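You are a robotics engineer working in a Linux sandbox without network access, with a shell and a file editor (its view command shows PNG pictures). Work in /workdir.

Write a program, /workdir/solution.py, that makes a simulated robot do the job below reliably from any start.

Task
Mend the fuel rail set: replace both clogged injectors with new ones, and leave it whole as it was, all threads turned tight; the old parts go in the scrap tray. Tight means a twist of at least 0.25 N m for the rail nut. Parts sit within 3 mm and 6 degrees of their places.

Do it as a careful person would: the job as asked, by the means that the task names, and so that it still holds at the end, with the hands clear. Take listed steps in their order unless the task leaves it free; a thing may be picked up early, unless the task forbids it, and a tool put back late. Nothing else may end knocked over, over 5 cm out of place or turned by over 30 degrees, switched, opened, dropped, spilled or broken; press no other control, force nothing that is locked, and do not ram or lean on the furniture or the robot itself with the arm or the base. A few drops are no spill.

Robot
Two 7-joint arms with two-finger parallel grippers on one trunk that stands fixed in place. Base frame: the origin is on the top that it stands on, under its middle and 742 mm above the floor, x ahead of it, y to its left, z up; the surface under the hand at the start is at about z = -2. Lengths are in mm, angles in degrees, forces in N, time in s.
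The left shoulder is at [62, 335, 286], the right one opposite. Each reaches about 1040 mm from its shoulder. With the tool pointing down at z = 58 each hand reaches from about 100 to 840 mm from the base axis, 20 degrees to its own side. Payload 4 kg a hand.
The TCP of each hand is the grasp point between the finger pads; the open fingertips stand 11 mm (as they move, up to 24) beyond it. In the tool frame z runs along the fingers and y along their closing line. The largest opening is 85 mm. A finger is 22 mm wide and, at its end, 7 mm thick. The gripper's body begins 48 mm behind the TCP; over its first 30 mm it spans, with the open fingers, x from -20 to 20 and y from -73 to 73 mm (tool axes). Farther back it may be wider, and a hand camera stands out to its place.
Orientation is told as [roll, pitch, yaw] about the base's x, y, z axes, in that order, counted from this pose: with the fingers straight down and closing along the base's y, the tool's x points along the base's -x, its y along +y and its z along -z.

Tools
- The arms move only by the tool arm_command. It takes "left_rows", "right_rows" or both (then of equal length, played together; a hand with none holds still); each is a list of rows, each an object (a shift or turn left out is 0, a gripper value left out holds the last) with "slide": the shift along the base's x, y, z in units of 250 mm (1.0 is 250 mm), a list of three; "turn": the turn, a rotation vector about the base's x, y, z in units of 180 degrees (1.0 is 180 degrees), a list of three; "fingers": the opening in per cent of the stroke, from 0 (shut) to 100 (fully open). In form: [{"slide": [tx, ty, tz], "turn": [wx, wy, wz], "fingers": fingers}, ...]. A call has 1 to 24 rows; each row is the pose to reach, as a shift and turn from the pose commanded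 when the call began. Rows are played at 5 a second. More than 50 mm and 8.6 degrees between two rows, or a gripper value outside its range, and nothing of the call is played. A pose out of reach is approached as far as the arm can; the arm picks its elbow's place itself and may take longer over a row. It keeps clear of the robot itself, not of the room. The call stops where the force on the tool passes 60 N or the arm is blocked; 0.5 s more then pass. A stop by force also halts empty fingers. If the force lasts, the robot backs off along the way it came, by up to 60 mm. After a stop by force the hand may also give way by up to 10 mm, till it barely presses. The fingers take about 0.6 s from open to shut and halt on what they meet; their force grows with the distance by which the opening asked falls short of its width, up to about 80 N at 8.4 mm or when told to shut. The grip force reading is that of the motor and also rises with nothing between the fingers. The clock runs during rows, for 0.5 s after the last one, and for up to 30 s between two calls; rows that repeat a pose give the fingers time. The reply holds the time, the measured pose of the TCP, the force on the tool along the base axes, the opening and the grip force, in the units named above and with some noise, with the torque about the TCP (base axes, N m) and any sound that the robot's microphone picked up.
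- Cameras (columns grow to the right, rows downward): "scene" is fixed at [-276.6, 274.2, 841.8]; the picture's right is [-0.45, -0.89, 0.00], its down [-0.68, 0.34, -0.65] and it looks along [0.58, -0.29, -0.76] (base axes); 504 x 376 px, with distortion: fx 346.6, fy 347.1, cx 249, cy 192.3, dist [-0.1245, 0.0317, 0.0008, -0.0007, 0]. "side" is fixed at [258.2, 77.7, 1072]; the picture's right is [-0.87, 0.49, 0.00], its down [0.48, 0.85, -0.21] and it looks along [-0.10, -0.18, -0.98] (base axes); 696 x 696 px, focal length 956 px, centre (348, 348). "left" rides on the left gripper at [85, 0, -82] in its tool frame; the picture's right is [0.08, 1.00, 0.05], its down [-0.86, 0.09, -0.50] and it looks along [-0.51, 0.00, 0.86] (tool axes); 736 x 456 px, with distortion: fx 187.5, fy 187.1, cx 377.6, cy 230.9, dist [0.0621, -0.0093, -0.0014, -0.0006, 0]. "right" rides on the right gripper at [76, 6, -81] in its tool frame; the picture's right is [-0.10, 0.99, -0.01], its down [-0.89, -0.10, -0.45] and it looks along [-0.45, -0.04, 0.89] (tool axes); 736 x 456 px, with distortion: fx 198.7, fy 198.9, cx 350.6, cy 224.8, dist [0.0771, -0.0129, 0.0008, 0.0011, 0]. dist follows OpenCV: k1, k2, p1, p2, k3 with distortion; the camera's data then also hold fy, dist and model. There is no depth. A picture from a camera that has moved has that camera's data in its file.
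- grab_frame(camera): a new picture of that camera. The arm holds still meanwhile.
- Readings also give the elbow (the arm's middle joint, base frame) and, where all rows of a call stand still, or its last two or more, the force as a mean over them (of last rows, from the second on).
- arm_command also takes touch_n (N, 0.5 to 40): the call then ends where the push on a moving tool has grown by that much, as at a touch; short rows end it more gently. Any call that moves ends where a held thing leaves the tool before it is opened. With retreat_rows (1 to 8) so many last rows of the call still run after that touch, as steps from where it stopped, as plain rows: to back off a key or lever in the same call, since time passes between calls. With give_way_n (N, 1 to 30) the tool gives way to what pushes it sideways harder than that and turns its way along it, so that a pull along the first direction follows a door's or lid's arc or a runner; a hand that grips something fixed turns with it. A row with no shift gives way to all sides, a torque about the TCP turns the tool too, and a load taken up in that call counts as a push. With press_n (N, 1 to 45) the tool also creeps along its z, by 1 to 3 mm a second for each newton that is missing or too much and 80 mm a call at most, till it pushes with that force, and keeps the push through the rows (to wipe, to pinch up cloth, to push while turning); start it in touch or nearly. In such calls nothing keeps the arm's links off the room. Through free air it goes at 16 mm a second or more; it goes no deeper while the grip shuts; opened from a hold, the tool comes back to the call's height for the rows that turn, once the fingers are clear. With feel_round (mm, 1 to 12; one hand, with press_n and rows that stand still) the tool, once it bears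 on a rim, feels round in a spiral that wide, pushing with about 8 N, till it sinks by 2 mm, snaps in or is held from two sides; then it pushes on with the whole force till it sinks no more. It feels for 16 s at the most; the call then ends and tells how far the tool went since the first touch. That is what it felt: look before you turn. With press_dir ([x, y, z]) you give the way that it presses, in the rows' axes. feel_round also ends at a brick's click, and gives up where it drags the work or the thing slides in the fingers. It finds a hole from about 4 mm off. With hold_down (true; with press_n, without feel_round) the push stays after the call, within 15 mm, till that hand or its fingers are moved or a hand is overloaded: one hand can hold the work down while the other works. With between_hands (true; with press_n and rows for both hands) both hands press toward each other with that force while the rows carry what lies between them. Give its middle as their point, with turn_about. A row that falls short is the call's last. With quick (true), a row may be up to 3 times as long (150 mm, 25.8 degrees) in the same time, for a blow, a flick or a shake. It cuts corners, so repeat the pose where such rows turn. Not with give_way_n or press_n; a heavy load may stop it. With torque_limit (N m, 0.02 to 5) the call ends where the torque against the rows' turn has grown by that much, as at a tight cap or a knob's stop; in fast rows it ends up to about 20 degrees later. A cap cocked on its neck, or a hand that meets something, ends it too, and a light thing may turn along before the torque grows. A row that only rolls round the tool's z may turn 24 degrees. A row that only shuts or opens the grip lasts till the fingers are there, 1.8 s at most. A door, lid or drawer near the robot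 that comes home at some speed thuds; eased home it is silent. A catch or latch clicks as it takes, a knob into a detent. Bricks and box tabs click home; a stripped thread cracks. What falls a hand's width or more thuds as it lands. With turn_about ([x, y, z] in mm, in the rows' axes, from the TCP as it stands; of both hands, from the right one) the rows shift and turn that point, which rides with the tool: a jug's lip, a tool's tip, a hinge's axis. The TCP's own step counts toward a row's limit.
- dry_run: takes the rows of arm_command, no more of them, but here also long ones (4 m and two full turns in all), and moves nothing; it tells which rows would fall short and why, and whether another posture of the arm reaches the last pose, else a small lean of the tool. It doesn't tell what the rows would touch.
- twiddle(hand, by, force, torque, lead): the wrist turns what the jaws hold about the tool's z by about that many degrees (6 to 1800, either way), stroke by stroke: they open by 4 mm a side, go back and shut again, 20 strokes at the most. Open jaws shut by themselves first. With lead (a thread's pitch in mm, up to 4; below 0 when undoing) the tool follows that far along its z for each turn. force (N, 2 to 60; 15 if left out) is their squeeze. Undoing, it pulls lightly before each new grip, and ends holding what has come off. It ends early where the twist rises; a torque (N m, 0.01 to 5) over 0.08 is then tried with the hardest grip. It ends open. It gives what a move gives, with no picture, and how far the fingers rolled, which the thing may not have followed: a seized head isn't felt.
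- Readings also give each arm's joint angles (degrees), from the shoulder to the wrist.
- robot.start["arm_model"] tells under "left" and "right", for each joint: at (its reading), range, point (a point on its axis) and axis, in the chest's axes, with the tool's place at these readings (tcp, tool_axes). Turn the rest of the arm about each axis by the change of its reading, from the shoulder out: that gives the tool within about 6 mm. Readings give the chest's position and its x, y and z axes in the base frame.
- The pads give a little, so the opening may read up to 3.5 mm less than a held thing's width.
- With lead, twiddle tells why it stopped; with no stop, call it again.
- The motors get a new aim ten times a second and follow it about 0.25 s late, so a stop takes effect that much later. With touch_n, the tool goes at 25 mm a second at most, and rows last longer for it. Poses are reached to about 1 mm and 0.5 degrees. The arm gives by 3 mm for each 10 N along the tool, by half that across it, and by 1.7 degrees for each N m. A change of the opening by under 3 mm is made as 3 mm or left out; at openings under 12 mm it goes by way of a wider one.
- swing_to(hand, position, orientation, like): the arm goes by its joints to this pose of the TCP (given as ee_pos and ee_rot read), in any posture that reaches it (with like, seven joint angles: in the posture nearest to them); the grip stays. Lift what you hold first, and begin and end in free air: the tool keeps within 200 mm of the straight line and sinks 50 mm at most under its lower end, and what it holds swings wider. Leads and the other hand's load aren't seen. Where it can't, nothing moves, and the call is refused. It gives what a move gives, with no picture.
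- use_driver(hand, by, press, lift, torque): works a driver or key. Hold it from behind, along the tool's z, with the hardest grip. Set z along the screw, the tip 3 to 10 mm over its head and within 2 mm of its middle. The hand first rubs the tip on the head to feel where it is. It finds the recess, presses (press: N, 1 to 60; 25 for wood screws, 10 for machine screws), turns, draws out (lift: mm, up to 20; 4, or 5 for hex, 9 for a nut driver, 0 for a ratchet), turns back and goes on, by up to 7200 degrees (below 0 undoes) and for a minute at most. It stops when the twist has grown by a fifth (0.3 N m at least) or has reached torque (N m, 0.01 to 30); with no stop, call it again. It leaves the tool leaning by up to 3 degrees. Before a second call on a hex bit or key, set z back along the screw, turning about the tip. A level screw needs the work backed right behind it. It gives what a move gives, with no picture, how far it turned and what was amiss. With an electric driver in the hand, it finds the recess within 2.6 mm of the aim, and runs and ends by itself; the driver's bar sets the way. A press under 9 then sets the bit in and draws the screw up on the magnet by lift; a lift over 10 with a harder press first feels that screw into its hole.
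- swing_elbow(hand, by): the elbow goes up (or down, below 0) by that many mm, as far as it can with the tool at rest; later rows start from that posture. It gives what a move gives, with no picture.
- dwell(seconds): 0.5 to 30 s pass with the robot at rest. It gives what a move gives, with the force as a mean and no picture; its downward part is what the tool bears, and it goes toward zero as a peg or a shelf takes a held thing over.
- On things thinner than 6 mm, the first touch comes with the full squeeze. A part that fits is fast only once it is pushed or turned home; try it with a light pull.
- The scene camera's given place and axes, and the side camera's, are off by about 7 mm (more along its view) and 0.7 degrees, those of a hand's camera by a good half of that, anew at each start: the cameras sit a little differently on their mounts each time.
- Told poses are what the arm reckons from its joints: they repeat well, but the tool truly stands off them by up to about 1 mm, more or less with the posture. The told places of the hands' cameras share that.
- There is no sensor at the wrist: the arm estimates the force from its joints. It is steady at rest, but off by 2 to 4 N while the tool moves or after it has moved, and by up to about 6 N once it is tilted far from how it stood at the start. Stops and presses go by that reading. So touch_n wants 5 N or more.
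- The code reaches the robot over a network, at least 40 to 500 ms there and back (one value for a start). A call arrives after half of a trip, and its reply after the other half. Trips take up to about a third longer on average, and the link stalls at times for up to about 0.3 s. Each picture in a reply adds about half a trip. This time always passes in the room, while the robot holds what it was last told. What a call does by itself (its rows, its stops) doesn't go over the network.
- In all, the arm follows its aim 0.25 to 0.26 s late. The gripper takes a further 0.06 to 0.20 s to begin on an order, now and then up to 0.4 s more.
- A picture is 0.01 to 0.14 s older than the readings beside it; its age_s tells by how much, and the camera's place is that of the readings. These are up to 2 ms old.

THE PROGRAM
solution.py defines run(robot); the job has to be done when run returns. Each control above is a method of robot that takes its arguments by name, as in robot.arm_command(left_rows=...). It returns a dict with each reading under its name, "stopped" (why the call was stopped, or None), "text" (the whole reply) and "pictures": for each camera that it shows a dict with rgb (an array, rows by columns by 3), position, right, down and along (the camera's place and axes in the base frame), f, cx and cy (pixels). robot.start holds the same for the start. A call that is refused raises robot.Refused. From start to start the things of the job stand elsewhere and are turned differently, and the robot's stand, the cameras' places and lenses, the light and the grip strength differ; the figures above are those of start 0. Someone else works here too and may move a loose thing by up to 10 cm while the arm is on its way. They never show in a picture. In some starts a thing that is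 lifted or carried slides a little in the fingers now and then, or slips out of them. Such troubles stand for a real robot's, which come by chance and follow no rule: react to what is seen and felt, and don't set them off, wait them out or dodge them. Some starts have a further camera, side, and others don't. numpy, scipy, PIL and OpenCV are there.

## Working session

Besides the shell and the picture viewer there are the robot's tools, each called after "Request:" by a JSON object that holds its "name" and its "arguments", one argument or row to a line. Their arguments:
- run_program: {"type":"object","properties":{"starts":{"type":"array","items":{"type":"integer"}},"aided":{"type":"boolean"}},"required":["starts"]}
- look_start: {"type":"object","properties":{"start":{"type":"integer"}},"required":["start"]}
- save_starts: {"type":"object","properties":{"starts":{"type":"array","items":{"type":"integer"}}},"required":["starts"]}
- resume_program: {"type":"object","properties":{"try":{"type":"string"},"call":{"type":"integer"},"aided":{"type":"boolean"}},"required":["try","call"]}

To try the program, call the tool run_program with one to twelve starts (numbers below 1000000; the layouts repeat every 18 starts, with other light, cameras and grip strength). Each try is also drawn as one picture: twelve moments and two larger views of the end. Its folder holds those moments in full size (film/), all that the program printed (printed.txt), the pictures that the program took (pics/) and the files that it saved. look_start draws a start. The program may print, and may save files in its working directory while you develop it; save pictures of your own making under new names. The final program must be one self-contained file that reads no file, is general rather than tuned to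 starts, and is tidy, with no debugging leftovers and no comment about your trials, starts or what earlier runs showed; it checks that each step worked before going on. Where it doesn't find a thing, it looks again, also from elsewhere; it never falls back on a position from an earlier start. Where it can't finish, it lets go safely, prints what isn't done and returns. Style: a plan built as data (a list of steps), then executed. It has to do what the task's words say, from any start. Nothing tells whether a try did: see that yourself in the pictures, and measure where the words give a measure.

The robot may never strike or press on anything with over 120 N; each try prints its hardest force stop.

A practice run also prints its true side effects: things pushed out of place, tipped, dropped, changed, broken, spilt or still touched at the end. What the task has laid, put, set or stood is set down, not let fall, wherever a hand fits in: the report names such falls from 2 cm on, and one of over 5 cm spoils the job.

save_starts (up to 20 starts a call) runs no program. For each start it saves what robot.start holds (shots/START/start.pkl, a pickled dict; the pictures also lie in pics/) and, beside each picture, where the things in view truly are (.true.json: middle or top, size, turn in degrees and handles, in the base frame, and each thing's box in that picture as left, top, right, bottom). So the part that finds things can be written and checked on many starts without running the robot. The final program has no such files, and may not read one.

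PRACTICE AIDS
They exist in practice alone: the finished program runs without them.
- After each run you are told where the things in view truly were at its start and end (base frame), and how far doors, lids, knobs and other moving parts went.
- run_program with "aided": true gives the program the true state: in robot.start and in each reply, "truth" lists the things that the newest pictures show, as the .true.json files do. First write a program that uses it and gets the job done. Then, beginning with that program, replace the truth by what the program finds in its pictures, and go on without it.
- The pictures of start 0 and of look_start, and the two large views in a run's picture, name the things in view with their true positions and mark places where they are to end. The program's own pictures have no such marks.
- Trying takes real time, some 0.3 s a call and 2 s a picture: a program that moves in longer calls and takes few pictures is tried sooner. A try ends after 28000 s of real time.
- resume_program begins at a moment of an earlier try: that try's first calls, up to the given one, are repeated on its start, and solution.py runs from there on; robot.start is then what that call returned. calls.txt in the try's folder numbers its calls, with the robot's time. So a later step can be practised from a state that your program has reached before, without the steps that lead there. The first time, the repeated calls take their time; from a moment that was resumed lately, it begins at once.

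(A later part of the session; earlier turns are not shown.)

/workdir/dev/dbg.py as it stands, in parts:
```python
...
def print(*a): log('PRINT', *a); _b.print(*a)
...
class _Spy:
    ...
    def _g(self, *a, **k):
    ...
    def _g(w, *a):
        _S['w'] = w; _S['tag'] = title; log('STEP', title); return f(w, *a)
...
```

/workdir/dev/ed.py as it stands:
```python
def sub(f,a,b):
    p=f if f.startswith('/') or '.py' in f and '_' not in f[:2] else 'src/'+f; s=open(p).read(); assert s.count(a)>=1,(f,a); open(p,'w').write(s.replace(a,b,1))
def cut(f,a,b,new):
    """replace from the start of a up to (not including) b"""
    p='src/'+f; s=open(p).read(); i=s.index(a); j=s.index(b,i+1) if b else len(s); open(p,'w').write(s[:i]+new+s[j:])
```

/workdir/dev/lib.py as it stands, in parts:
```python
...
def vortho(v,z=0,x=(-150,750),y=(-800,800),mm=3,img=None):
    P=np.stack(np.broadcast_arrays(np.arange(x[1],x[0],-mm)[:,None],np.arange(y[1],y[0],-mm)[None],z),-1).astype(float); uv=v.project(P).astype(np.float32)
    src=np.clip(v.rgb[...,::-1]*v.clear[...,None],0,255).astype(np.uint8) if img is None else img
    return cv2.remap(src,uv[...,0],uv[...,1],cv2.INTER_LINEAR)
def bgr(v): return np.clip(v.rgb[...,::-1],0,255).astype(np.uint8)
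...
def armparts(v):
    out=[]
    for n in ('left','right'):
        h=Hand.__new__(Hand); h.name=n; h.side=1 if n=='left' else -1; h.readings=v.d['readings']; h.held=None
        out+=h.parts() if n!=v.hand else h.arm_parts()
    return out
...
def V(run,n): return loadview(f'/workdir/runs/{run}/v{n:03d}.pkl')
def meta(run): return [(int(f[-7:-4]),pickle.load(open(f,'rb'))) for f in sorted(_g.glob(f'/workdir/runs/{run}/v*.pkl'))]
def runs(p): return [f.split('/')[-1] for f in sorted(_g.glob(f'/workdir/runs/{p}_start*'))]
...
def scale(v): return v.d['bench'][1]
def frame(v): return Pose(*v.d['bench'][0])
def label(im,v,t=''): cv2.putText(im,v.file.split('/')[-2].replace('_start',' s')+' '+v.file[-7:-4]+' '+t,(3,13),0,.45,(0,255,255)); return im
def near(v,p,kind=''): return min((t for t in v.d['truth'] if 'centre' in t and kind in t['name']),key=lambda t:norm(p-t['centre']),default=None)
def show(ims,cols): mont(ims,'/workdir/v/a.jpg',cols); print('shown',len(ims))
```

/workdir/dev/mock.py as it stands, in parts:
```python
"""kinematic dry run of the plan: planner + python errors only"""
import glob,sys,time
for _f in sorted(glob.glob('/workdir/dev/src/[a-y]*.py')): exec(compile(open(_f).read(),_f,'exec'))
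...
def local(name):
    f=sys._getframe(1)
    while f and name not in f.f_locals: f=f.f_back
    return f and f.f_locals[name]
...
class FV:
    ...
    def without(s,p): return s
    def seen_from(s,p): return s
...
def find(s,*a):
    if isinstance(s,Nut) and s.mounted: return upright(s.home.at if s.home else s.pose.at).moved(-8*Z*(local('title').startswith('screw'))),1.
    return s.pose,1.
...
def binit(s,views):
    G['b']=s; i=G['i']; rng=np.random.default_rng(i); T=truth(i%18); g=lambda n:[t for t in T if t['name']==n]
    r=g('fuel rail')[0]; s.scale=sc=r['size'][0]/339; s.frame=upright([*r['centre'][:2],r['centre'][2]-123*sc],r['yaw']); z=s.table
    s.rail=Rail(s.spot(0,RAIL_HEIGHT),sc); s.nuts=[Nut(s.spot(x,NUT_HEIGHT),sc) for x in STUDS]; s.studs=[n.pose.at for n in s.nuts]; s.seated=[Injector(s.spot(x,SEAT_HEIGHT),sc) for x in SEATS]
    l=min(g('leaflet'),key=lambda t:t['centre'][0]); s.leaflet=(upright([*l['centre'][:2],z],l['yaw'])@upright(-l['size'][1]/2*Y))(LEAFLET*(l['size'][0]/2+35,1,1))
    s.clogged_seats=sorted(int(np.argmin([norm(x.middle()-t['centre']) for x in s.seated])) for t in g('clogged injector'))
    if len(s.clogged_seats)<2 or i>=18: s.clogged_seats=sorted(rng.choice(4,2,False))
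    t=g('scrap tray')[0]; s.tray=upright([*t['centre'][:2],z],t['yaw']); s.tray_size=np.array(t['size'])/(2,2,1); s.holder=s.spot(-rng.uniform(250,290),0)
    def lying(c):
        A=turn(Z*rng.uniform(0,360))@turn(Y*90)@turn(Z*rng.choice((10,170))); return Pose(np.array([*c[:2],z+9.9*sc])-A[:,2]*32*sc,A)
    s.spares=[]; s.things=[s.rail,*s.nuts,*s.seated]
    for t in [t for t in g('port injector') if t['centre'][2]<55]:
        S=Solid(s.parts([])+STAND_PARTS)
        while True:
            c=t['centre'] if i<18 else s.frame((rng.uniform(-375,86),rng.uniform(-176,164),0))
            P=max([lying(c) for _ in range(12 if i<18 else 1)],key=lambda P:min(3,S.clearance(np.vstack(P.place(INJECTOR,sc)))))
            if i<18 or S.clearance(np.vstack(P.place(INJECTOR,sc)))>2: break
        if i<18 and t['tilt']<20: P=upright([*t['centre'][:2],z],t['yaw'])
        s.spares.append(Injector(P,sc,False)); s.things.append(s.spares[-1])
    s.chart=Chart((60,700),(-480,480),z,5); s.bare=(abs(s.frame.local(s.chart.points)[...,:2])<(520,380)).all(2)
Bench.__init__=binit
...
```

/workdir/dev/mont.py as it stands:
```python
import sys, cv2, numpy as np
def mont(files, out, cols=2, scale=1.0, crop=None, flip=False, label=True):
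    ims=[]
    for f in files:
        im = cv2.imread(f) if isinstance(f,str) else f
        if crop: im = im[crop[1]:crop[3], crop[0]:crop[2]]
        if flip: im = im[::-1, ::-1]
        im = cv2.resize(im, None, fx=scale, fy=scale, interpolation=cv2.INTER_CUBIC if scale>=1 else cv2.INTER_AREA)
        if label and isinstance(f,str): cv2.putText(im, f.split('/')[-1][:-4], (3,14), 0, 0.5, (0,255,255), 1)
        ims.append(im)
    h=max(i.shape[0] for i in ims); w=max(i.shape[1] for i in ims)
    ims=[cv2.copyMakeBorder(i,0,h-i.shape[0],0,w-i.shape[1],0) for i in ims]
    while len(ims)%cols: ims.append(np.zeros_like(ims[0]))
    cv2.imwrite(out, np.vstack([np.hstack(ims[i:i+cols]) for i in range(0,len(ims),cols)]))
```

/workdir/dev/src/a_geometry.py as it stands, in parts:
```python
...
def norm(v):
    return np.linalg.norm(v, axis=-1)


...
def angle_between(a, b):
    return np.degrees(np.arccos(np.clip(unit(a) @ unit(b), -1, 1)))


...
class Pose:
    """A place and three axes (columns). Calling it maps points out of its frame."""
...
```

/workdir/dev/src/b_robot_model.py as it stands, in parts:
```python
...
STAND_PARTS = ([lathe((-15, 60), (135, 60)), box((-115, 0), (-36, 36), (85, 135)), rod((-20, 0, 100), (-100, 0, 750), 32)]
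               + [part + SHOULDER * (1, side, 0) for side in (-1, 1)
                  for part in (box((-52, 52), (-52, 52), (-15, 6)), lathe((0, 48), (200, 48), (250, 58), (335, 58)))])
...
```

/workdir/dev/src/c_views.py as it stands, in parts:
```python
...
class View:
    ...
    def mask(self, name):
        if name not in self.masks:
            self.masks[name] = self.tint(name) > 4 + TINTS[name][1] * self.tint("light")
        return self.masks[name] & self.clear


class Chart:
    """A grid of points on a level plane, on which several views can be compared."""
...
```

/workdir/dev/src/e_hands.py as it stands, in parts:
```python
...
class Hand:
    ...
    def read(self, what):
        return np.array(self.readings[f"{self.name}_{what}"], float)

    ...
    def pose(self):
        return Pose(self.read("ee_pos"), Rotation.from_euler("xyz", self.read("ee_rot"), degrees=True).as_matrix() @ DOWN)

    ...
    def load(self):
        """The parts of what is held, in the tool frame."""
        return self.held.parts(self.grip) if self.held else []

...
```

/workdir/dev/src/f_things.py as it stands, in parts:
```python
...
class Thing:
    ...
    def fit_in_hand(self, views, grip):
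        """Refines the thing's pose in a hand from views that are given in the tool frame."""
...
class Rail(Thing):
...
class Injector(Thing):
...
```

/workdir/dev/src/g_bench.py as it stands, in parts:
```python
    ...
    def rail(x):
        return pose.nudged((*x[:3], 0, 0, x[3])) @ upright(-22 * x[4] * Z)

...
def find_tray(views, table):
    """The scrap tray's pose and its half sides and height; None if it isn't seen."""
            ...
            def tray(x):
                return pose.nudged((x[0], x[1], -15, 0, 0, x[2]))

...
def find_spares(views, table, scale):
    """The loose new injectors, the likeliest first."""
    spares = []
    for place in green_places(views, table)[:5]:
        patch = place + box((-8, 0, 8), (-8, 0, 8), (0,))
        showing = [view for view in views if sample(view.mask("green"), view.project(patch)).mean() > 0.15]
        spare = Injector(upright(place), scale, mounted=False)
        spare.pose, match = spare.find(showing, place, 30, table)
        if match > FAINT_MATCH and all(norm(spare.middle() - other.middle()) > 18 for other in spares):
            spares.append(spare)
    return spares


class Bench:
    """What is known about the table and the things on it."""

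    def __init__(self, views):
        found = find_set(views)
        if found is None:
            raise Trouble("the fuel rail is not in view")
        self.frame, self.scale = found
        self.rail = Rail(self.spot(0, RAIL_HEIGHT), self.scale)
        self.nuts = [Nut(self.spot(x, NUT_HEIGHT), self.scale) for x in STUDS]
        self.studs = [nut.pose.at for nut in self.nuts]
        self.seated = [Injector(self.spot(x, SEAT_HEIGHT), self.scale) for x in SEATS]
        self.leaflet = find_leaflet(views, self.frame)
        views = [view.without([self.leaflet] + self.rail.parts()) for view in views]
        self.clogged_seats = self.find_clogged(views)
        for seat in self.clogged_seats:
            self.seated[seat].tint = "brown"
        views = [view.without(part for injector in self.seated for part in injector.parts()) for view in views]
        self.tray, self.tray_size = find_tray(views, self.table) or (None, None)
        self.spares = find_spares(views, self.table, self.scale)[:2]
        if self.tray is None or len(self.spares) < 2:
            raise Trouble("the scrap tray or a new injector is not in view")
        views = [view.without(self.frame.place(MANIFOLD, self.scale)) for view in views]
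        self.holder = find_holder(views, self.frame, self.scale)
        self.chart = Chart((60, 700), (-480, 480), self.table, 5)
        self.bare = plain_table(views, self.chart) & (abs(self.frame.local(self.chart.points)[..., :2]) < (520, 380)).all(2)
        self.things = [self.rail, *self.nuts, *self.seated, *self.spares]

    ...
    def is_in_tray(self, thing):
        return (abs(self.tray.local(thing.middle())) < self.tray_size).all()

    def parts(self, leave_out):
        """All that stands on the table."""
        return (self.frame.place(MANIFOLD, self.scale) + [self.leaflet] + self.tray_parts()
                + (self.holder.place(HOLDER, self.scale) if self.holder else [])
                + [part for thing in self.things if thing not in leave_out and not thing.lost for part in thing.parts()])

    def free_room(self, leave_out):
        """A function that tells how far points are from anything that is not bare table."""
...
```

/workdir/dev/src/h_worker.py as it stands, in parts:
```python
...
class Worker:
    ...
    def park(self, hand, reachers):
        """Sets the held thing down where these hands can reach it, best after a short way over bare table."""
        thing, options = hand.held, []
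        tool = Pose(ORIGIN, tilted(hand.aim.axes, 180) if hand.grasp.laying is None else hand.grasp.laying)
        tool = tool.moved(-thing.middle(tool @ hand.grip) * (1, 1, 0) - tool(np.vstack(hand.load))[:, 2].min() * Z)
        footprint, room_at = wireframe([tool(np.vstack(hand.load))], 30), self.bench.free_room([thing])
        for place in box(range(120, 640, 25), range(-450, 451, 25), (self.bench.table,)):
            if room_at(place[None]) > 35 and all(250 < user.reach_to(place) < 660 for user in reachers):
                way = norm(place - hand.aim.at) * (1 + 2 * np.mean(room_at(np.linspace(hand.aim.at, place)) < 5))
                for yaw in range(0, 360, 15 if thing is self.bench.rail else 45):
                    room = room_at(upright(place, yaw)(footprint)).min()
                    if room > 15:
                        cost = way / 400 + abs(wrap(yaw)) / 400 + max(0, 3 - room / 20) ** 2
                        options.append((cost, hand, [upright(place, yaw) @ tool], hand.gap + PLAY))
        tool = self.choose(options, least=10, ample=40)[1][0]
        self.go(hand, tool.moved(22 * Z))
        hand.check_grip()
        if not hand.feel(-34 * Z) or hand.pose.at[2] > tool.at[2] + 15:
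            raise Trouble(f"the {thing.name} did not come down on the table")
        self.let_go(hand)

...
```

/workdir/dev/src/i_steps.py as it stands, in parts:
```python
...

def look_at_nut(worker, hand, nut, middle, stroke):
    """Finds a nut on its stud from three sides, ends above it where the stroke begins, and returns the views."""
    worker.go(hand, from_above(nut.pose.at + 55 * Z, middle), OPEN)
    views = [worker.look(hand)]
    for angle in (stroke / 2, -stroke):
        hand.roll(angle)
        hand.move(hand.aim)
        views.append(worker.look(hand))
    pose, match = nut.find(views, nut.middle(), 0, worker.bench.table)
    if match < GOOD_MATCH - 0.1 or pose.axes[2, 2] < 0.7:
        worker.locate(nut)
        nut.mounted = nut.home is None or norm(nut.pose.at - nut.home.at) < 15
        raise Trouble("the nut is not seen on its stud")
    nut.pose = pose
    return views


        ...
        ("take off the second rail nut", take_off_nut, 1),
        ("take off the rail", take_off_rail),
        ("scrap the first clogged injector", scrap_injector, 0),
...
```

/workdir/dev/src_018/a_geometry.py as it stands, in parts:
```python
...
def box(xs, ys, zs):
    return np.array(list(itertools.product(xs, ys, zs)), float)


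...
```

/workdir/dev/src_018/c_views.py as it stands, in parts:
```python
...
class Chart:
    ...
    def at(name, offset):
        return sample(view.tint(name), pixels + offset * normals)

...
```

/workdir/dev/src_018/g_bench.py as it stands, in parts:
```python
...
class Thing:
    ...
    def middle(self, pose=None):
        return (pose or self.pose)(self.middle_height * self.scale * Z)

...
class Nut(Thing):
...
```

```bash
cd /workdir/dev; export OMP_NUM_THREADS=1 OPENBLAS_NUM_THREADS=1; python3 - <<'E'
from ed import *
sub('g_bench.py','(abs(self.tray.local(thing.middle())) < self.tray_size).all()','(abs(self.tray.local(thing.middle())) < self.tray_size + (-8, -8, 20)).all()')
E
cat > t8.py <<'E'
from lib import *
import time,sys
ims=[]
for r in sys.argv[1:]:
    vs=[V(r,n) for n,d in meta(r) if 'survey' in d['who'] or '__init__' in d['who'] or n<=2]
    vs=[v.without(armparts(v)+STAND_PARTS) for v in vs]
    t=time.time()
    try: b=Bench(vs)
    except Trouble as e: print(r,'TROUBLE',e); continue
    T={}
    for v in vs:
        for x in v.d['truth'] or []:
            if 'centre' in x: T[(x['name'],tuple(np.round(x['centre'])))]=x
    T=list(T.values())
    def nr(p,k): return min((t for t in T if k in t['name']),key=lambda t:norm(p-t['centre']))
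    c=b.rail.pose(23*b.scale*Z); tr=nr(c,'fuel rail')
    out='%s n%d %.0fs rail %s s %.3f/%.3f'%(r[4:],len(vs),time.time()-t,(c-tr['centre']).round(0),b.scale,tr['size'][0]/339)
    out+=' clog %s'%[nr(b.seated[k].middle(),'injector')['name'][:4] for k in b.clogged_seats]
    out+=' tray %s'%(b.tray.at-nr(b.tray.at,'tray')['centre'])[:2].round(0)
    for s in b.spares: c=s.pose(np.array((0,-5,32))*b.scale); out+=' sp %s'%(c-nr(c,'port inj')['centre']).round(0)
    print(out,'holder',b.holder is not None,flush=True)
    room=b.free_room([])(b.chart.points); im=np.uint8(np.clip(room*3+40*(room>0),0,255))[::-1,::-1]; im=cv2.cvtColor(cv2.resize(im,None,fx=2,fy=2,interpolation=0),cv2.COLOR_GRAY2BGR); cv2.putText(im,r[4:],(3,13),0,.45,(0,255,255)); cv2.imwrite('/tmp/room_%s.png'%r,im)
    pickle.dump(b.bare,open('/tmp/bare_%s.pkl'%r.split('start')[1],'wb'))
E
R=($(ls ../runs | grep 018_start)); echo ${R[@]}; (python3 t8.py ${R[@]:0:6} > /tmp/o1 2>&1 & python3 t8.py ${R[@]:6} > /tmp/o2 2>&1; wait); cat /tmp/o1 /tmp/o2
```

```text
018_start1 018_start10 018_start12 018_start14 018_start15 018_start16 018_start17 018_start4 018_start5 018_start6 018_start8 018_start9
Traceback (most recent call last):
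  File "/workdir/dev/t8.py", line 6, in <module>
    vs=[v.without(armparts(v)+STAND_PARTS) for v in vs]
                  ~~~~~~~~^^^
  File "/workdir/dev/lib.py", line 40, in armparts
    out+=h.parts() if n!=v.hand else h.arm_parts()
                                     ~~~~~~~~~~~^^
  File "/workdir/dev/src/e_hands.py", line 76, in arm_parts
    return [rod(self.shoulder, elbow, 62), rod(elbow, (tool or self.pose).backed(HAND_LENGTH).at, 55)]
                ^^^^^^^^^^^^^
AttributeError: 'Hand' object has no attribute 'shoulder'
Traceback (most recent call last):
  File "/workdir/dev/t8.py", line 6, in <module>
    vs=[v.without(armparts(v)+STAND_PARTS) for v in vs]
                  ~~~~~~~~^^^
  File "/workdir/dev/lib.py", line 40, in armparts
    out+=h.parts() if n!=v.hand else h.arm_parts()
                                     ~~~~~~~~~~~^^
  File "/workdir/dev/src/e_hands.py", line 76, in arm_parts
    return [rod(self.shoulder, elbow, 62), rod(elbow, (tool or self.pose).backed(HAND_LENGTH).at, 55)]
                ^^^^^^^^^^^^^
AttributeError: 'Hand' object has no attribute 'shoulder'
```

```bash
cd /workdir/dev; export OMP_NUM_THREADS=1 OPENBLAS_NUM_THREADS=1; sed -i "s/h.side=1 if n=='left' else -1; h.readings/h.side=1 if n=='left' else -1; h.shoulder=SHOULDER*(1,h.side,1); h.readings/" lib.py
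cat > par.sh <<'E'
#!/bin/bash
# par.sh script args... : splits args over two processes
export OMP_NUM_THREADS=1 OPENBLAS_NUM_THREADS=1; s=$1; shift; R=("$@"); n=$(( (${#R[@]}+1)/2 ))
python3 $s ${R[@]:0:$n} > /tmp/o1 2>&1 & python3 $s ${R[@]:$n} > /tmp/o2 2>&1; wait; cat /tmp/o1 /tmp/o2
E
chmod +x par.sh; ./par.sh t8.py $(ls ../runs | grep 018_start)
```

```text
start1 n8 10s rail [-0. -0. -1.] s 0.950/0.947 clog ['clog', 'clog'] tray [-1. -2.] sp [-2. -1. -2.] sp [-1.  1. -4.] holder True
start10 n8 9s rail [-1. -1.  1.] s 0.921/0.926 clog ['clog', 'clog'] tray [-1. -2.] sp [-1. -2. -2.] sp [-2.  0. -3.] holder True
start12 n8 9s rail [ 0. -0.  2.] s 0.940/0.941 clog ['clog', 'clog'] tray [-1. -0.] sp [ 2. -1.  2.] sp [ 3. -1.  2.] holder True
start14 n8 8s rail [-3.  1. -0.] s 1.029/1.029 clog ['clog', 'clog'] tray [-2.  0.] sp [-2.  2. -3.] sp [-4.  2. -4.] holder True
start15 n8 11s rail [-1. -0. -2.] s 1.043/1.035 clog ['clog', 'clog'] tray [-0. -0.] sp [-4.  1. -2.] sp [-3.  1. -4.] holder True
start16 n8 9s rail [-1. -2.  4.] s 1.052/1.059 clog ['clog', 'clog'] tray [1. 1.] sp [-0. -3.  4.] sp [ 3. -3.  6.] holder True
start17 n8 8s rail [-0. -2.  2.] s 0.946/0.944 clog ['clog', 'clog'] tray [-2. -5.] sp [ 0. -2. -1.] sp [ 1. -2. -4.] holder True
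start4 n8 7s rail [-2. -0. -2.] s 0.930/0.923 clog ['clog', 'clog'] tray [ 1. -1.] sp [-3. -1.  1.] sp [-3.  1. -0.] holder True
start5 n8 8s rail [-1. -1.  0.] s 0.926/0.926 clog ['clog', 'clog'] tray [ 1. -1.] sp [-1. -3. -2.] sp [ 1. -3.  0.] holder True
start6 n8 8s rail [ 1. -4.  1.] s 0.996/1.006 clog ['clog', 'clog'] tray [-0. -2.] sp [-1. -0.  0.] sp [-2.  1. -2.] holder True
start8 n8 9s rail [-2. -1.  1.] s 0.932/0.929 clog ['clog', 'clog'] tray [ 0. -1.] sp [-0.  3. -8.] sp [-2. -2. -4.] holder True
start9 n8 10s rail [-0.  1. -2.] s 0.940/0.935 clog ['clog', 'clog'] tray [-2. -0.] sp [ 2.  3. -3.] sp [ 0.  4. -6.] holder True
```

```bash
cd /workdir/dev; python3 - <<'E'
from lib import *
ims=[cv2.imread(f) for f in sorted(_g.glob('/tmp/room_*.png'))] if False else None
import glob
ims=[cv2.imread(f) for f in sorted(glob.glob('/tmp/room_*.png'))]
show(ims,4)
E
```

```text
shown 12
```

View /workdir/v/a.jpg

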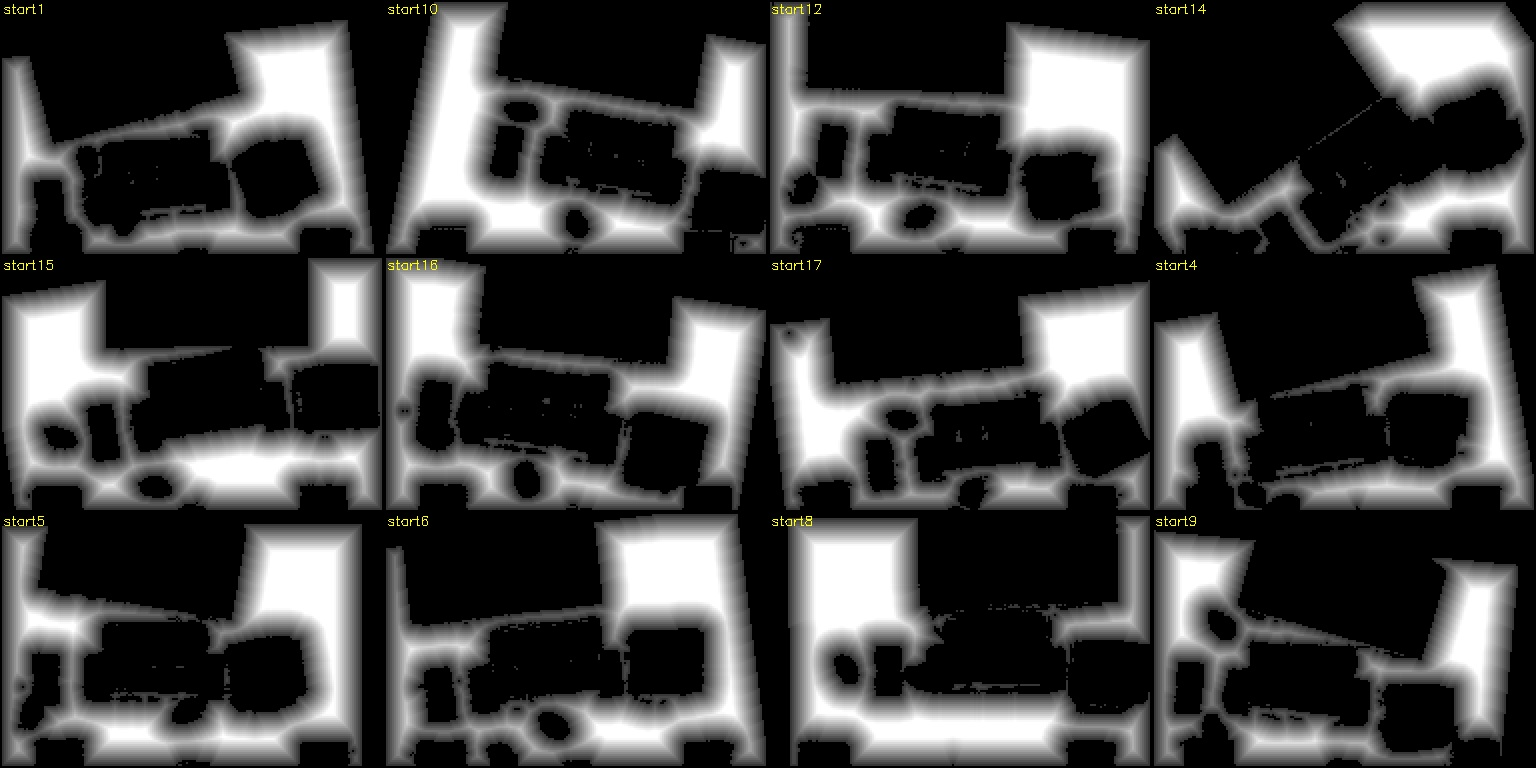

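```bash
cd /workdir/dev; cat > t9.py <<'E'
from lib import *
ims=[]
for r in runs('018'):
    vs=[V(r,n) for n,d in meta(r)[:8]]
    vs=[v.without(armparts(v)+STAND_PARTS) for v in vs]
    F=frame(V(r,10))
    x=(-200,800); y=(-800,800); mm=4
    S=np.array([vortho(v,F.at[2],x,y,mm) for v in vs]).astype(float); S[S.sum(3)==0]=np.nan
    im=np.nan_to_num(np.nanmedian(S,0)).astype(np.uint8)
    px=lambda P:np.int32(np.c_[(y[1]-P[:,1])/mm,(x[1]-P[:,0])/mm])
    cv2.polylines(im,[cv2.convexHull(px(F(box((-520,520),(-380,380),(0,)))))],True,(0,255,255))
    cv2.polylines(im,[cv2.convexHull(px(box((60,700),(-480,480),(0,))))],True,(0,0,255))
    ims.append(label(im,vs[0]))
show(ims,4)
E
python3 t9.py 2>/dev/null
```

```text
shown 12
```

View /workdir/v/a.jpg

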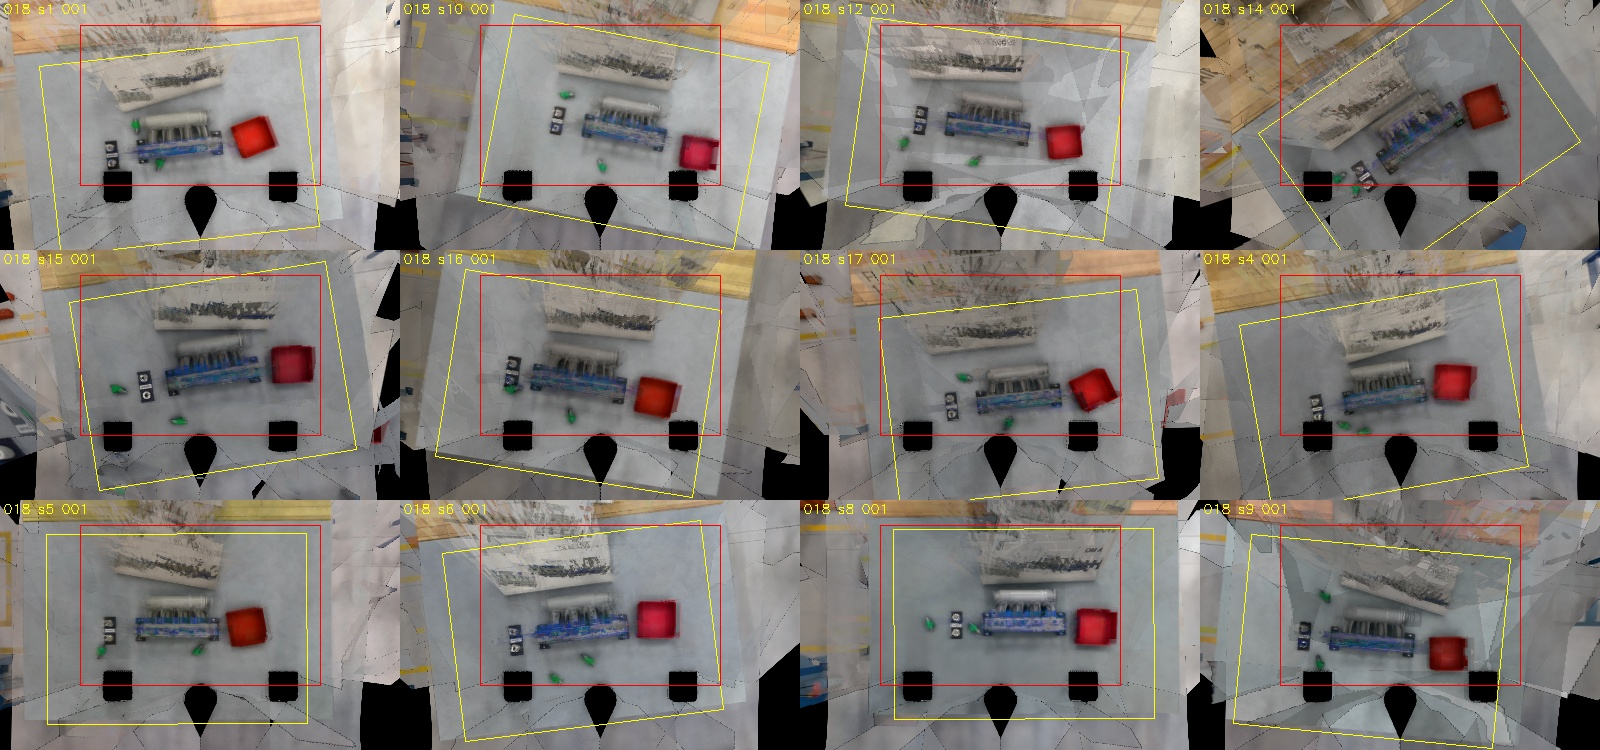

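```bash
cd /workdir/dev; python3 - <<'E'
from ed import *
sub('g_bench.py','Chart((60, 700), (-480, 480), self.table, 5)','Chart((60, 700), (-620, 620), self.table, 5)')
sub('g_bench.py','< (520, 380)','< (550, 380)')
sub('h_worker.py','range(-450, 451, 25)','range(-575, 576, 25)')
s=open('mock.py').read(); s=s.replace("Chart((60,700),(-480,480),z,5); s.bare=(abs(s.frame.local(s.chart.points)[...,:2])<(520,380)).all(2)","Chart((60,700),(-620,620),z,5); s.bare=(abs(s.frame.local(s.chart.points)[...,:2])<(550,380)).all(2)\n    if glob.glob('/tmp/bare_%d.pkl'%(i%18)): s.bare=pickle.load(open('/tmp/bare_%d.pkl'%(i%18),'rb'))").replace("import glob,sys,time","import glob,sys,time,pickle"); open('mock.py','w').write(s)
E
./par.sh t8.py $(ls ../runs | grep 018_start) | grep -c clog; bash mall.sh; grep -h "^Trouble\|^Not done" /tmp/m1 /tmp/m2 | cut -c1-150 | sort | uniq -c
```

```text
12
0 ok sim 910 cpu 20 S55/0s S39/5s r:side r25 r:side r4
1 ok sim 940 cpu 14 l:side r14 S18/0s r:side r4 S21/0s
2 ok sim 884 cpu 14 ELBOW ELBOW ELBOW l:side r8 l:side r20 S30/0s S26/0s
3 ok sim 919 cpu 14 l:side r26 r:side r22
4 ok sim 939 cpu 14 r:side r22 r:side r5
5 ok sim 938 cpu 14 S36/0s r:side r31 l:side r9
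6 ok sim 940 cpu 14 S33/0s r:side r6 r:side r26
7 ok sim 1015 cpu 17 S30/0s r:awkward r13 l:side r18 S39/0s r:side r32 S43/0s
8 ok sim 927 cpu 14 r:side r3 r:side r55
9 ok sim 1002 cpu 17 ELBOW ELBOW ELBOW S32/0s r:awkward r21 S26/0s l:side r9 l:side r28 S41/0s
10 ok sim 930 cpu 14 l:side r14 r:side r9
11 ok sim 906 cpu 13 r:side r30 l:side r6
12 ok sim 929 cpu 14 r:side r34 S35/0s r:side r25 S21/0s
13 ok sim 897 cpu 11 S25/0s S37/0s S32/0s r:side r11
14 ok sim 951 cpu 14 S44/0s S35/0s r:side r1 r:side r6 S30/0s S23/0s S23/0s
15 ok sim 918 cpu 13 r:side r31 r:side r36
16 ok sim 914 cpu 13 l:side r7 r:side r4 S21/0s
17 ok sim 952 cpu 14 S34/0s S33/0s l:side r3 r:side r24 S45/0s S35/0s S35/0s
```

```bash
cd /workdir/dev; python3 - <<'E'
from lib import *
import itertools
for r in ['018_start16','018_start12']:
    print(r,[(k,[n for n,d in g]) for k,g in itertools.groupby(meta(r),key=lambda m:(m[1]['who'].replace('look<look<','').replace('look<',''),(m[1]['tag'] or '')[:14]))])
E
cat > t10.py <<'E'
from lib import *
import time,sys
for r in sys.argv[1:]:
    M=meta(r); out=[]
    for k,g in itertools.groupby(M,key=lambda m:(m[1]['who'],m[1]['tag'])):
        g=[n for n,d in g]
        if 'nut' in (k[1] or '') and 'look_at_nut' in k[0]:
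            for j in range(0,min(len(g),6)-2,3):
                vs=[V(r,n) for n in g[j:j+3]]; vs=[v.without(armparts(v)+STAND_PARTS) for v in vs]; v=vs[0]
                p=min((Pose(*p) for n,p in v.d['bench'][2] if 'nut' in n),key=lambda p:norm(p.at-v.tool.at))
                nut=Nut(p,scale(v)); t=time.time(); pose,m=nut.find(vs,nut.middle(),0,frame(v).at[2]); c=nut.middle(pose); T=near(v,c,'nut')
                out.append('%d m%.2f %s%s'%(g[j],m,(c-T['centre']).round(1),'' if pose.axes[2,2]>.7 else 'FLIP'))
    print(r[4:],'%.0fs'%(time.time()-t),' | '.join(out),flush=True)
E
./par.sh t10.py $(ls ../runs | grep 018_start)
```

```text
018_start16 [(('run<run', ''), [1, 2]), (('survey', 'find the set, '), [3, 4, 5, 6, 7, 8]), (('look_at_nut', 'take off the f'), [9, 10, 11]), (('check_grip<park', 'take off the f'), [12]), (('look_at_nut', 'take off the s'), [13, 14, 15]), (('check_grip<park', 'take off the s'), [16]), (('check_grip<take_off_rail', 'take off the r'), [17]), (('check_grip<park', 'take off the r'), [18]), (('scrap_injector<run', 'scrap the firs'), [19, 20, 21]), (('scrap_injector<run', 'scrap the seco'), [22, 23, 24]), (('close_views', 'fit the first '), [25, 26]), (('pick_up', 'fit the first '), [27]), (('look_between<hand_over', 'fit the first '), [28, 29, 30, 31]), (('check_grip<lower_home', 'fit the first '), [32]), (('look_at_seat<look_at_seat', 'fit the first '), [33]), (('check_grip<lower_home', 'fit the first '), [34]), (('look_at_seat<look_at_seat', 'fit the first '), [35]), (('close_views', 'fit the second'), [36, 37, 38, 39]), (('pick_up', 'fit the second'), [40]), (('look_between<hand_over', 'fit the second'), [41, 42, 43, 44]), (('check_grip<lower_home', 'fit the second'), [45]), (('look_at_seat<look_at_seat', 'fit the second'), [46]), (('check_grip<lower_home',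 'fit the second'), [47]), (('look_at_seat<look_at_seat', 'fit the second'), [48]), (('close_views', 'put the rail b'), [49, 50]), (('pick_up', 'put the rail b'), [51]), (('check_grip<lower_home', 'put the rail b'), [52]), (('close_views', 'put the first '), [53, 54]), (('pick_up', 'put the first '), [55]), (('check_grip<lower_home', 'put the first '), [56]), (('look_at_nut', 'screw the firs'), [57, 58, 59, 60, 61, 62, 63, 64, 65]), (('close_views', 'put the second'), [66, 67]), (('pick_up', 'put the second'), [68]), (('check_grip<lower_home', 'put the second'), [69]), (('look_at_nut', 'screw the seco'), [70, 71, 72, 73, 74, 75])]
018_start12 [(('run<run', ''), [1, 2]), (('survey', 'find the set, '), [3, 4, 5, 6, 7, 8]), (('look_at_nut', 'take off the f'), [9, 10, 11]), (('check_grip<park', 'take off the f'), [12]), (('look_at_nut', 'take off the s'), [13, 14, 15]), (('check_grip<park', 'take off the s'), [16]), (('check_grip<take_off_rail', 'take off the r'), [17]), (('check_grip<park', 'take off the r'), [18]), (('scrap_injector<run', 'scrap the firs'), [19, 20, 21]), (('scrap_injector<run', 'scrap the seco'), [22, 23, 24]), (('close_views', 'fit the first '), [25, 26]), (('pick_up', 'fit the first '), [27]), (('look_between<hand_over', 'fit the first '), [28, 29, 30, 31]), (('check_grip<lower_home', 'fit the first '), [32]), (('look_at_seat<look_at_seat', 'fit the first '), [33]), (('check_grip<lower_home', 'fit the first '), [34]), (('look_at_seat<look_at_seat', 'fit the first '), [35]), (('check_grip<lower_home', 'fit the first '), [36]), (('look_at_seat<look_at_seat', 'fit the first '), [37]), (('close_views', 'fit the second'), [38, 39]), (('pick_up', 'fit the second'), [40]), (('look_between<hand_over', 'fit the second'), [41, 42, 43, 44]), (('check_grip<lower_home',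 'fit the second'), [45]), (('look_at_seat<look_at_seat', 'fit the second'), [46]), (('check_grip<lower_home', 'fit the second'), [47]), (('look_at_seat<look_at_seat', 'fit the second'), [48]), (('check_grip<lower_home', 'fit the second'), [49]), (('look_at_seat<look_at_seat', 'fit the second'), [50]), (('close_views', 'put the rail b'), [51, 52]), (('pick_up', 'put the rail b'), [53]), (('close_views', 'put the rail b'), [54, 55, 56, 57])]
start1 0s 9 m0.89 [0.4 0.3 0. ] | 13 m0.83 [-0.3  0.6  0.3]
start10 1s 9 m0.86 [ 0.   0.1 -0.6] | 13 m0.75 [ 0.3  1.  -0.8]
start12 1s 9 m0.90 [ 0.7 -0.5 -0. ] | 13 m0.83 [-0.7  0.5  0.7]
start14 1s 9 m0.91 [ 0.  -0.1 -0.4] | 13 m0.81 [-0.7 -0.8  0.5]
start15 0s 9 m0.79 [-0.1 -0.   0.1] | 13 m0.87 [-0.2 -0.1 -0.1]
start16 0s 9 m0.95 [-0.2 -0.4  1.2] | 13 m0.79 [-0.2 -0.5  0.7] | 57 m0.81 [-0.8 -0.   0.7] | 60 m0.78 [-0.8 -0.   0.8] | 70 m0.67 [-0.7 -1.2  1.9] | 73 m0.62 [-0.7 -1.1  1.8]
start17 0s 9 m0.89 [ 0.2 -0.6  1.5] | 13 m0.85 [-0.4  0.1  1.1]
start4 0s 9 m0.90 [ 0.1 -0.1 -0.3] | 13 m0.79 [-0.3 -0.2  0.1] | 16 m0.82 [-0.4 -0.1  0.2]
start5 0s 9 m0.97 [-0.6 -0.   1.1] | 13 m0.86 [ 0.7 -0.6  0.2]
start6 0s 9 m0.84 [ 0.1 -0.5  0.3] | 13 m0.75 [-0.4 -0.1  1.1] | 16 m0.80 [-0.7 -0.3  0.9]
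start8 0s 9 m0.93 [ 0.5  0.1 -0.9] | 13 m0.83 [-1.2 -0.7 -0.5] | 63 m0.89 [ 0.1 -0.6 -0.9] | 66 m0.88 [ 0.  -0.5 -0.9]
start9 0s 9 m0.92 [ 0.3 -0.3 -0.1] | 13 m0.90 [-0.1  0.1  0.3]
```

```bash
cd /workdir/dev; cat > t11.py <<'E'
from lib import *
import time,sys
for r in sys.argv[1:]:
    M=meta(r); out=[]
    for k,g in itertools.groupby(M,key=lambda m:(m[1]['who'],m[1]['tag'])):
        g=[n for n,d in g]
        if 'close_views' in k[0]:
            kind='nut' if 'nut' in k[1] else 'rail' if 'rail' in k[1] else 'injector'
            for j in range(0,min(len(g),4)-1,2):
                vs=[V(r,n) for n in g[j:j+2]]; vs=[v.without(armparts(v)+STAND_PARTS) for v in vs]; v=vs[0]
                P=[Pose(*p) for n,p in v.d['bench'][2] if n.endswith(kind)]
                p=min(P,key=lambda p:sum(norm(w.tool.local(p.at+p.axes[:,2]*{'nut':7,'rail':22,'injector':39}[kind])[:2]) for w in vs))
                th={'nut':Nut,'rail':Rail,'injector':Injector}[kind](p,scale(v))
                if 'scrap' in k[1]: th.tint='brown'
                vs=[w.without(x for q in P if q is not p for x in th.parts(q)) for w in vs]
                t=time.time(); pose,m=th.find(vs,th.middle(),125,frame(v).at[2]); c=pose(np.array({'nut':(0,0,7.5),'rail':(0,0,23),'injector':(0,-5,32)}[kind])*th.scale); T=near(v,c,{'rail':'fuel rail'}.get(kind,kind))
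                out.append('%s%d m%.2f %s t%.0f/%s %.0fs'%(kind[0],g[j],m,T and str((c-T['centre']).round(1)).replace('  ',' '),angle_between(pose.axes[:,2],Z),T and int(T['tilt']),time.time()-t))
    print(r[4:],' | '.join(out),flush=True)
E
./par.sh t11.py $(ls ../runs | grep 018_start)
```

```text
start1 i25 m0.80 [0.3 0.1 1.3] t90/90 1s | i27 m0.80 [-0.3 -0.8 3.8] t90/90 1s | i31 m0.91 [ 0.5 -0.1 0.5] t90/90 1s | i40 m0.85 [-0.8 0.3 -0.1] t87/90 1s | r53 m0.81 [1.2 0.6 0.7] t0/0 1s | r55 m0.84 [0.4 0.7 1. ] t0/0 1s
start10 
start12 i25 m0.88 [-0.3 1.1 -0.7] t89/90 1s | i38 m0.90 [ 0.2 -0.7 0.5] t90/90 1s | r51 m0.78 [-0.1 -0.  0.8] t0/0 1s | r54 m0.82 [0.9 0.4 1. ] t0/0 1s | r56 m0.85 [0.7 0.1 0.8] t0/0 1s
start14 i25 m0.85 [ 0.1 -0.6 -0. ] t90/90 1s
start15 
start16 i25 m0.89 [-0.2 -1.2 1. ] t90/90 1s | i36 m0.90 [-0.1 -1.  0.7] t91/90 1s | i38 m0.90 [-0. -0.9 1.1] t90/90 1s | r49 m0.82 [-1.5 0.3 0.1] t0/0 1s | n53 m0.91 [-0.2 -1.5 1.8] t0/0 1s | n66 m0.90 [-1. -0.  1.2] t0/0 1s
start17 i25 m0.78 [-2.  1.6 -6.1] t92/90 1s | i40 m0.87 [-0.3 -1.2 0.8] t91/90 1s | r55 m0.72 [ 1.1 0. -1.3] t0/0 1s | r58 m0.75 [ 1.2 0.5 -1.2] t0/0 1s | r60 m0.82 [ 0.3 -0. -0.8] t0/0 1s
start4 
start5 
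start6 
start8 i25 m0.84 [ 1.3 0.2 -3.1] t89/90 1s | i38 m0.84 [ 0.1 -0.9 -4.1] t89/90 1s | i42 m0.87 [ 0.4 -0.7 -2.2] t90/90 1s | r55 m0.65 [-0.1 -1.3 -0.6] t0/0 1s | n59 m0.97 [ 0.2 -0.7 -2.4] t0/0 1s
start9 
```

```bash
cd /workdir/dev; cat > t12.py <<'E'
from lib import *
import time,sys
for r in sys.argv[1:]:
    M=meta(r); out=[]
    g=[n for n,d in M if 'check_grip' in d['who'] and 'take off the rail' in d['tag']]
    if len(g)>1:
        a,b=V(r,g[0]),V(r,g[1]); G=Pose(*a.d['held'][a.hand][1]); th=Rail(G,scale(a))
        A,B=[th.fit_in_hand([v.seen_from(v.tool)],G) for v in (a,b)]
        out.append('rail first %.1f slide %.1f'%((A.at-G.at)[2],(B.at-A.at)[2]))
    for n,d in M:
        if 'scrap_injector' in d['who']:
            v=V(r,n); v=v.without(armparts(v)+STAND_PARTS); T=near(v,v.tool.at,'tray')
            if T and norm((v.tool.at-T['centre'])[:2])<90:
                f=find_tray([v],frame(v).at[2]); out.append('%d tray %s'%(n,f and np.r_[(f[0].at-T['centre'])[:2],f[1]-np.array(T['size'])/(2,2,1)].round().astype(int)))
                if not d['held']:
                    P=sorted([Pose(*p) for k,p in d['bench'][2] if k.endswith('injector')],key=lambda p:norm(p.at-T['centre']))
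                    th=Injector(P[0],scale(v),tint='brown'); pose,m=th.find([v],th.middle(),50,frame(v).at[2]); c=pose(np.array((0,-5,32))*th.scale); U=near(v,c,'clogged')
                    out[-1]+=' m%.2f %s'%(m,U and (c-U['centre']).round().astype(int))
    print(r[4:],' | '.join(out).replace('  ',' '),flush=True)
E
./par.sh t12.py $(ls ../runs | grep 018_start)
```

```text
start1 rail first -1.1 slide -0.0 | 20 tray None | 21 tray [-34 -33 51 18  7] m0.56 [15 6 14] | 23 tray [ 6 -13  0 13  0] | 24 tray [ 41 -10 32 23  1] m0.42 [-34 16  9]
start10 
start12 rail first -1.1 slide 5.5 | 20 tray [-18 -12 17  9 -1] | 21 tray [-24 -21 38 17 -1] m0.49 [22 22 15] | 23 tray [ 41 -37 39 35 -2] | 24 tray [24 0 0 24 0] m0.45 [ -9 -32 16]
start14 rail first -1.9 slide -0.1 | 20 tray [-20 26 36 11  2] | 21 tray None m0.31 [ 24 -51 24] | 23 tray [ 3 32 35 12 3] | 24 tray None m0.00 [16 3 16]
start15 rail first -0.2 slide -0.0 | 20 tray [ 1 -14 -1 14  1] | 21 tray [-33 -24 39 21  8] m0.39 [49 9 24]
start16 rail first 0.1 slide 2.5 | 20 tray [-29 20 38 15 -2] | 21 tray None m0.27 [55 -8 29] | 23 tray [-16  4 14 -1  1] | 24 tray [-19 -1 15  5  0] m0.72 [ 3 -2 6]
start17 rail first 0.3 slide 0.0 | 20 tray [-18 -9 24  1 -2] | 21 tray [-39 -19 53 15  7] m0.48 [46 1 22] | 23 tray None | 24 tray [-25 -3 32  8 -1] m0.47 [-8 23 21]
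start4 
start5 rail first -0.4 slide 5.1
start6 
start8 rail first -1.2 slide 0.3 | 20 tray [ 0 -2 0 0 1] | 21 tray [ 0 -2 1 1 0] m0.73 [-1 0 7] | 23 tray [-8 -1 8 0 2] | 24 tray [-12 -1 12  0  1] m0.75 [ 3 -1 6]
start9 rail first -1.4 slide 0.1
```

```bash
cd /workdir/dev; python3 - <<'E'
from lib import *
ims=[]
for r,n in (('018_start1',20),('018_start1',21),('018_start12',23),('018_start8',24)):
    v=V(r,n); v=v.without(armparts(v)+STAND_PARTS); im=bgr(v); im[v.mask('red')>0]//=2; im[v.mask('red')>0,0]+=120; im[v.mask('brown')>0]=(0,255,255); ims.append(label(im,v,str(v.camera.at.round())+str(round(angle_between(v.tool.axes[:,2],-Z)))))
show(ims,2)
E
```

```text
shown 4
```

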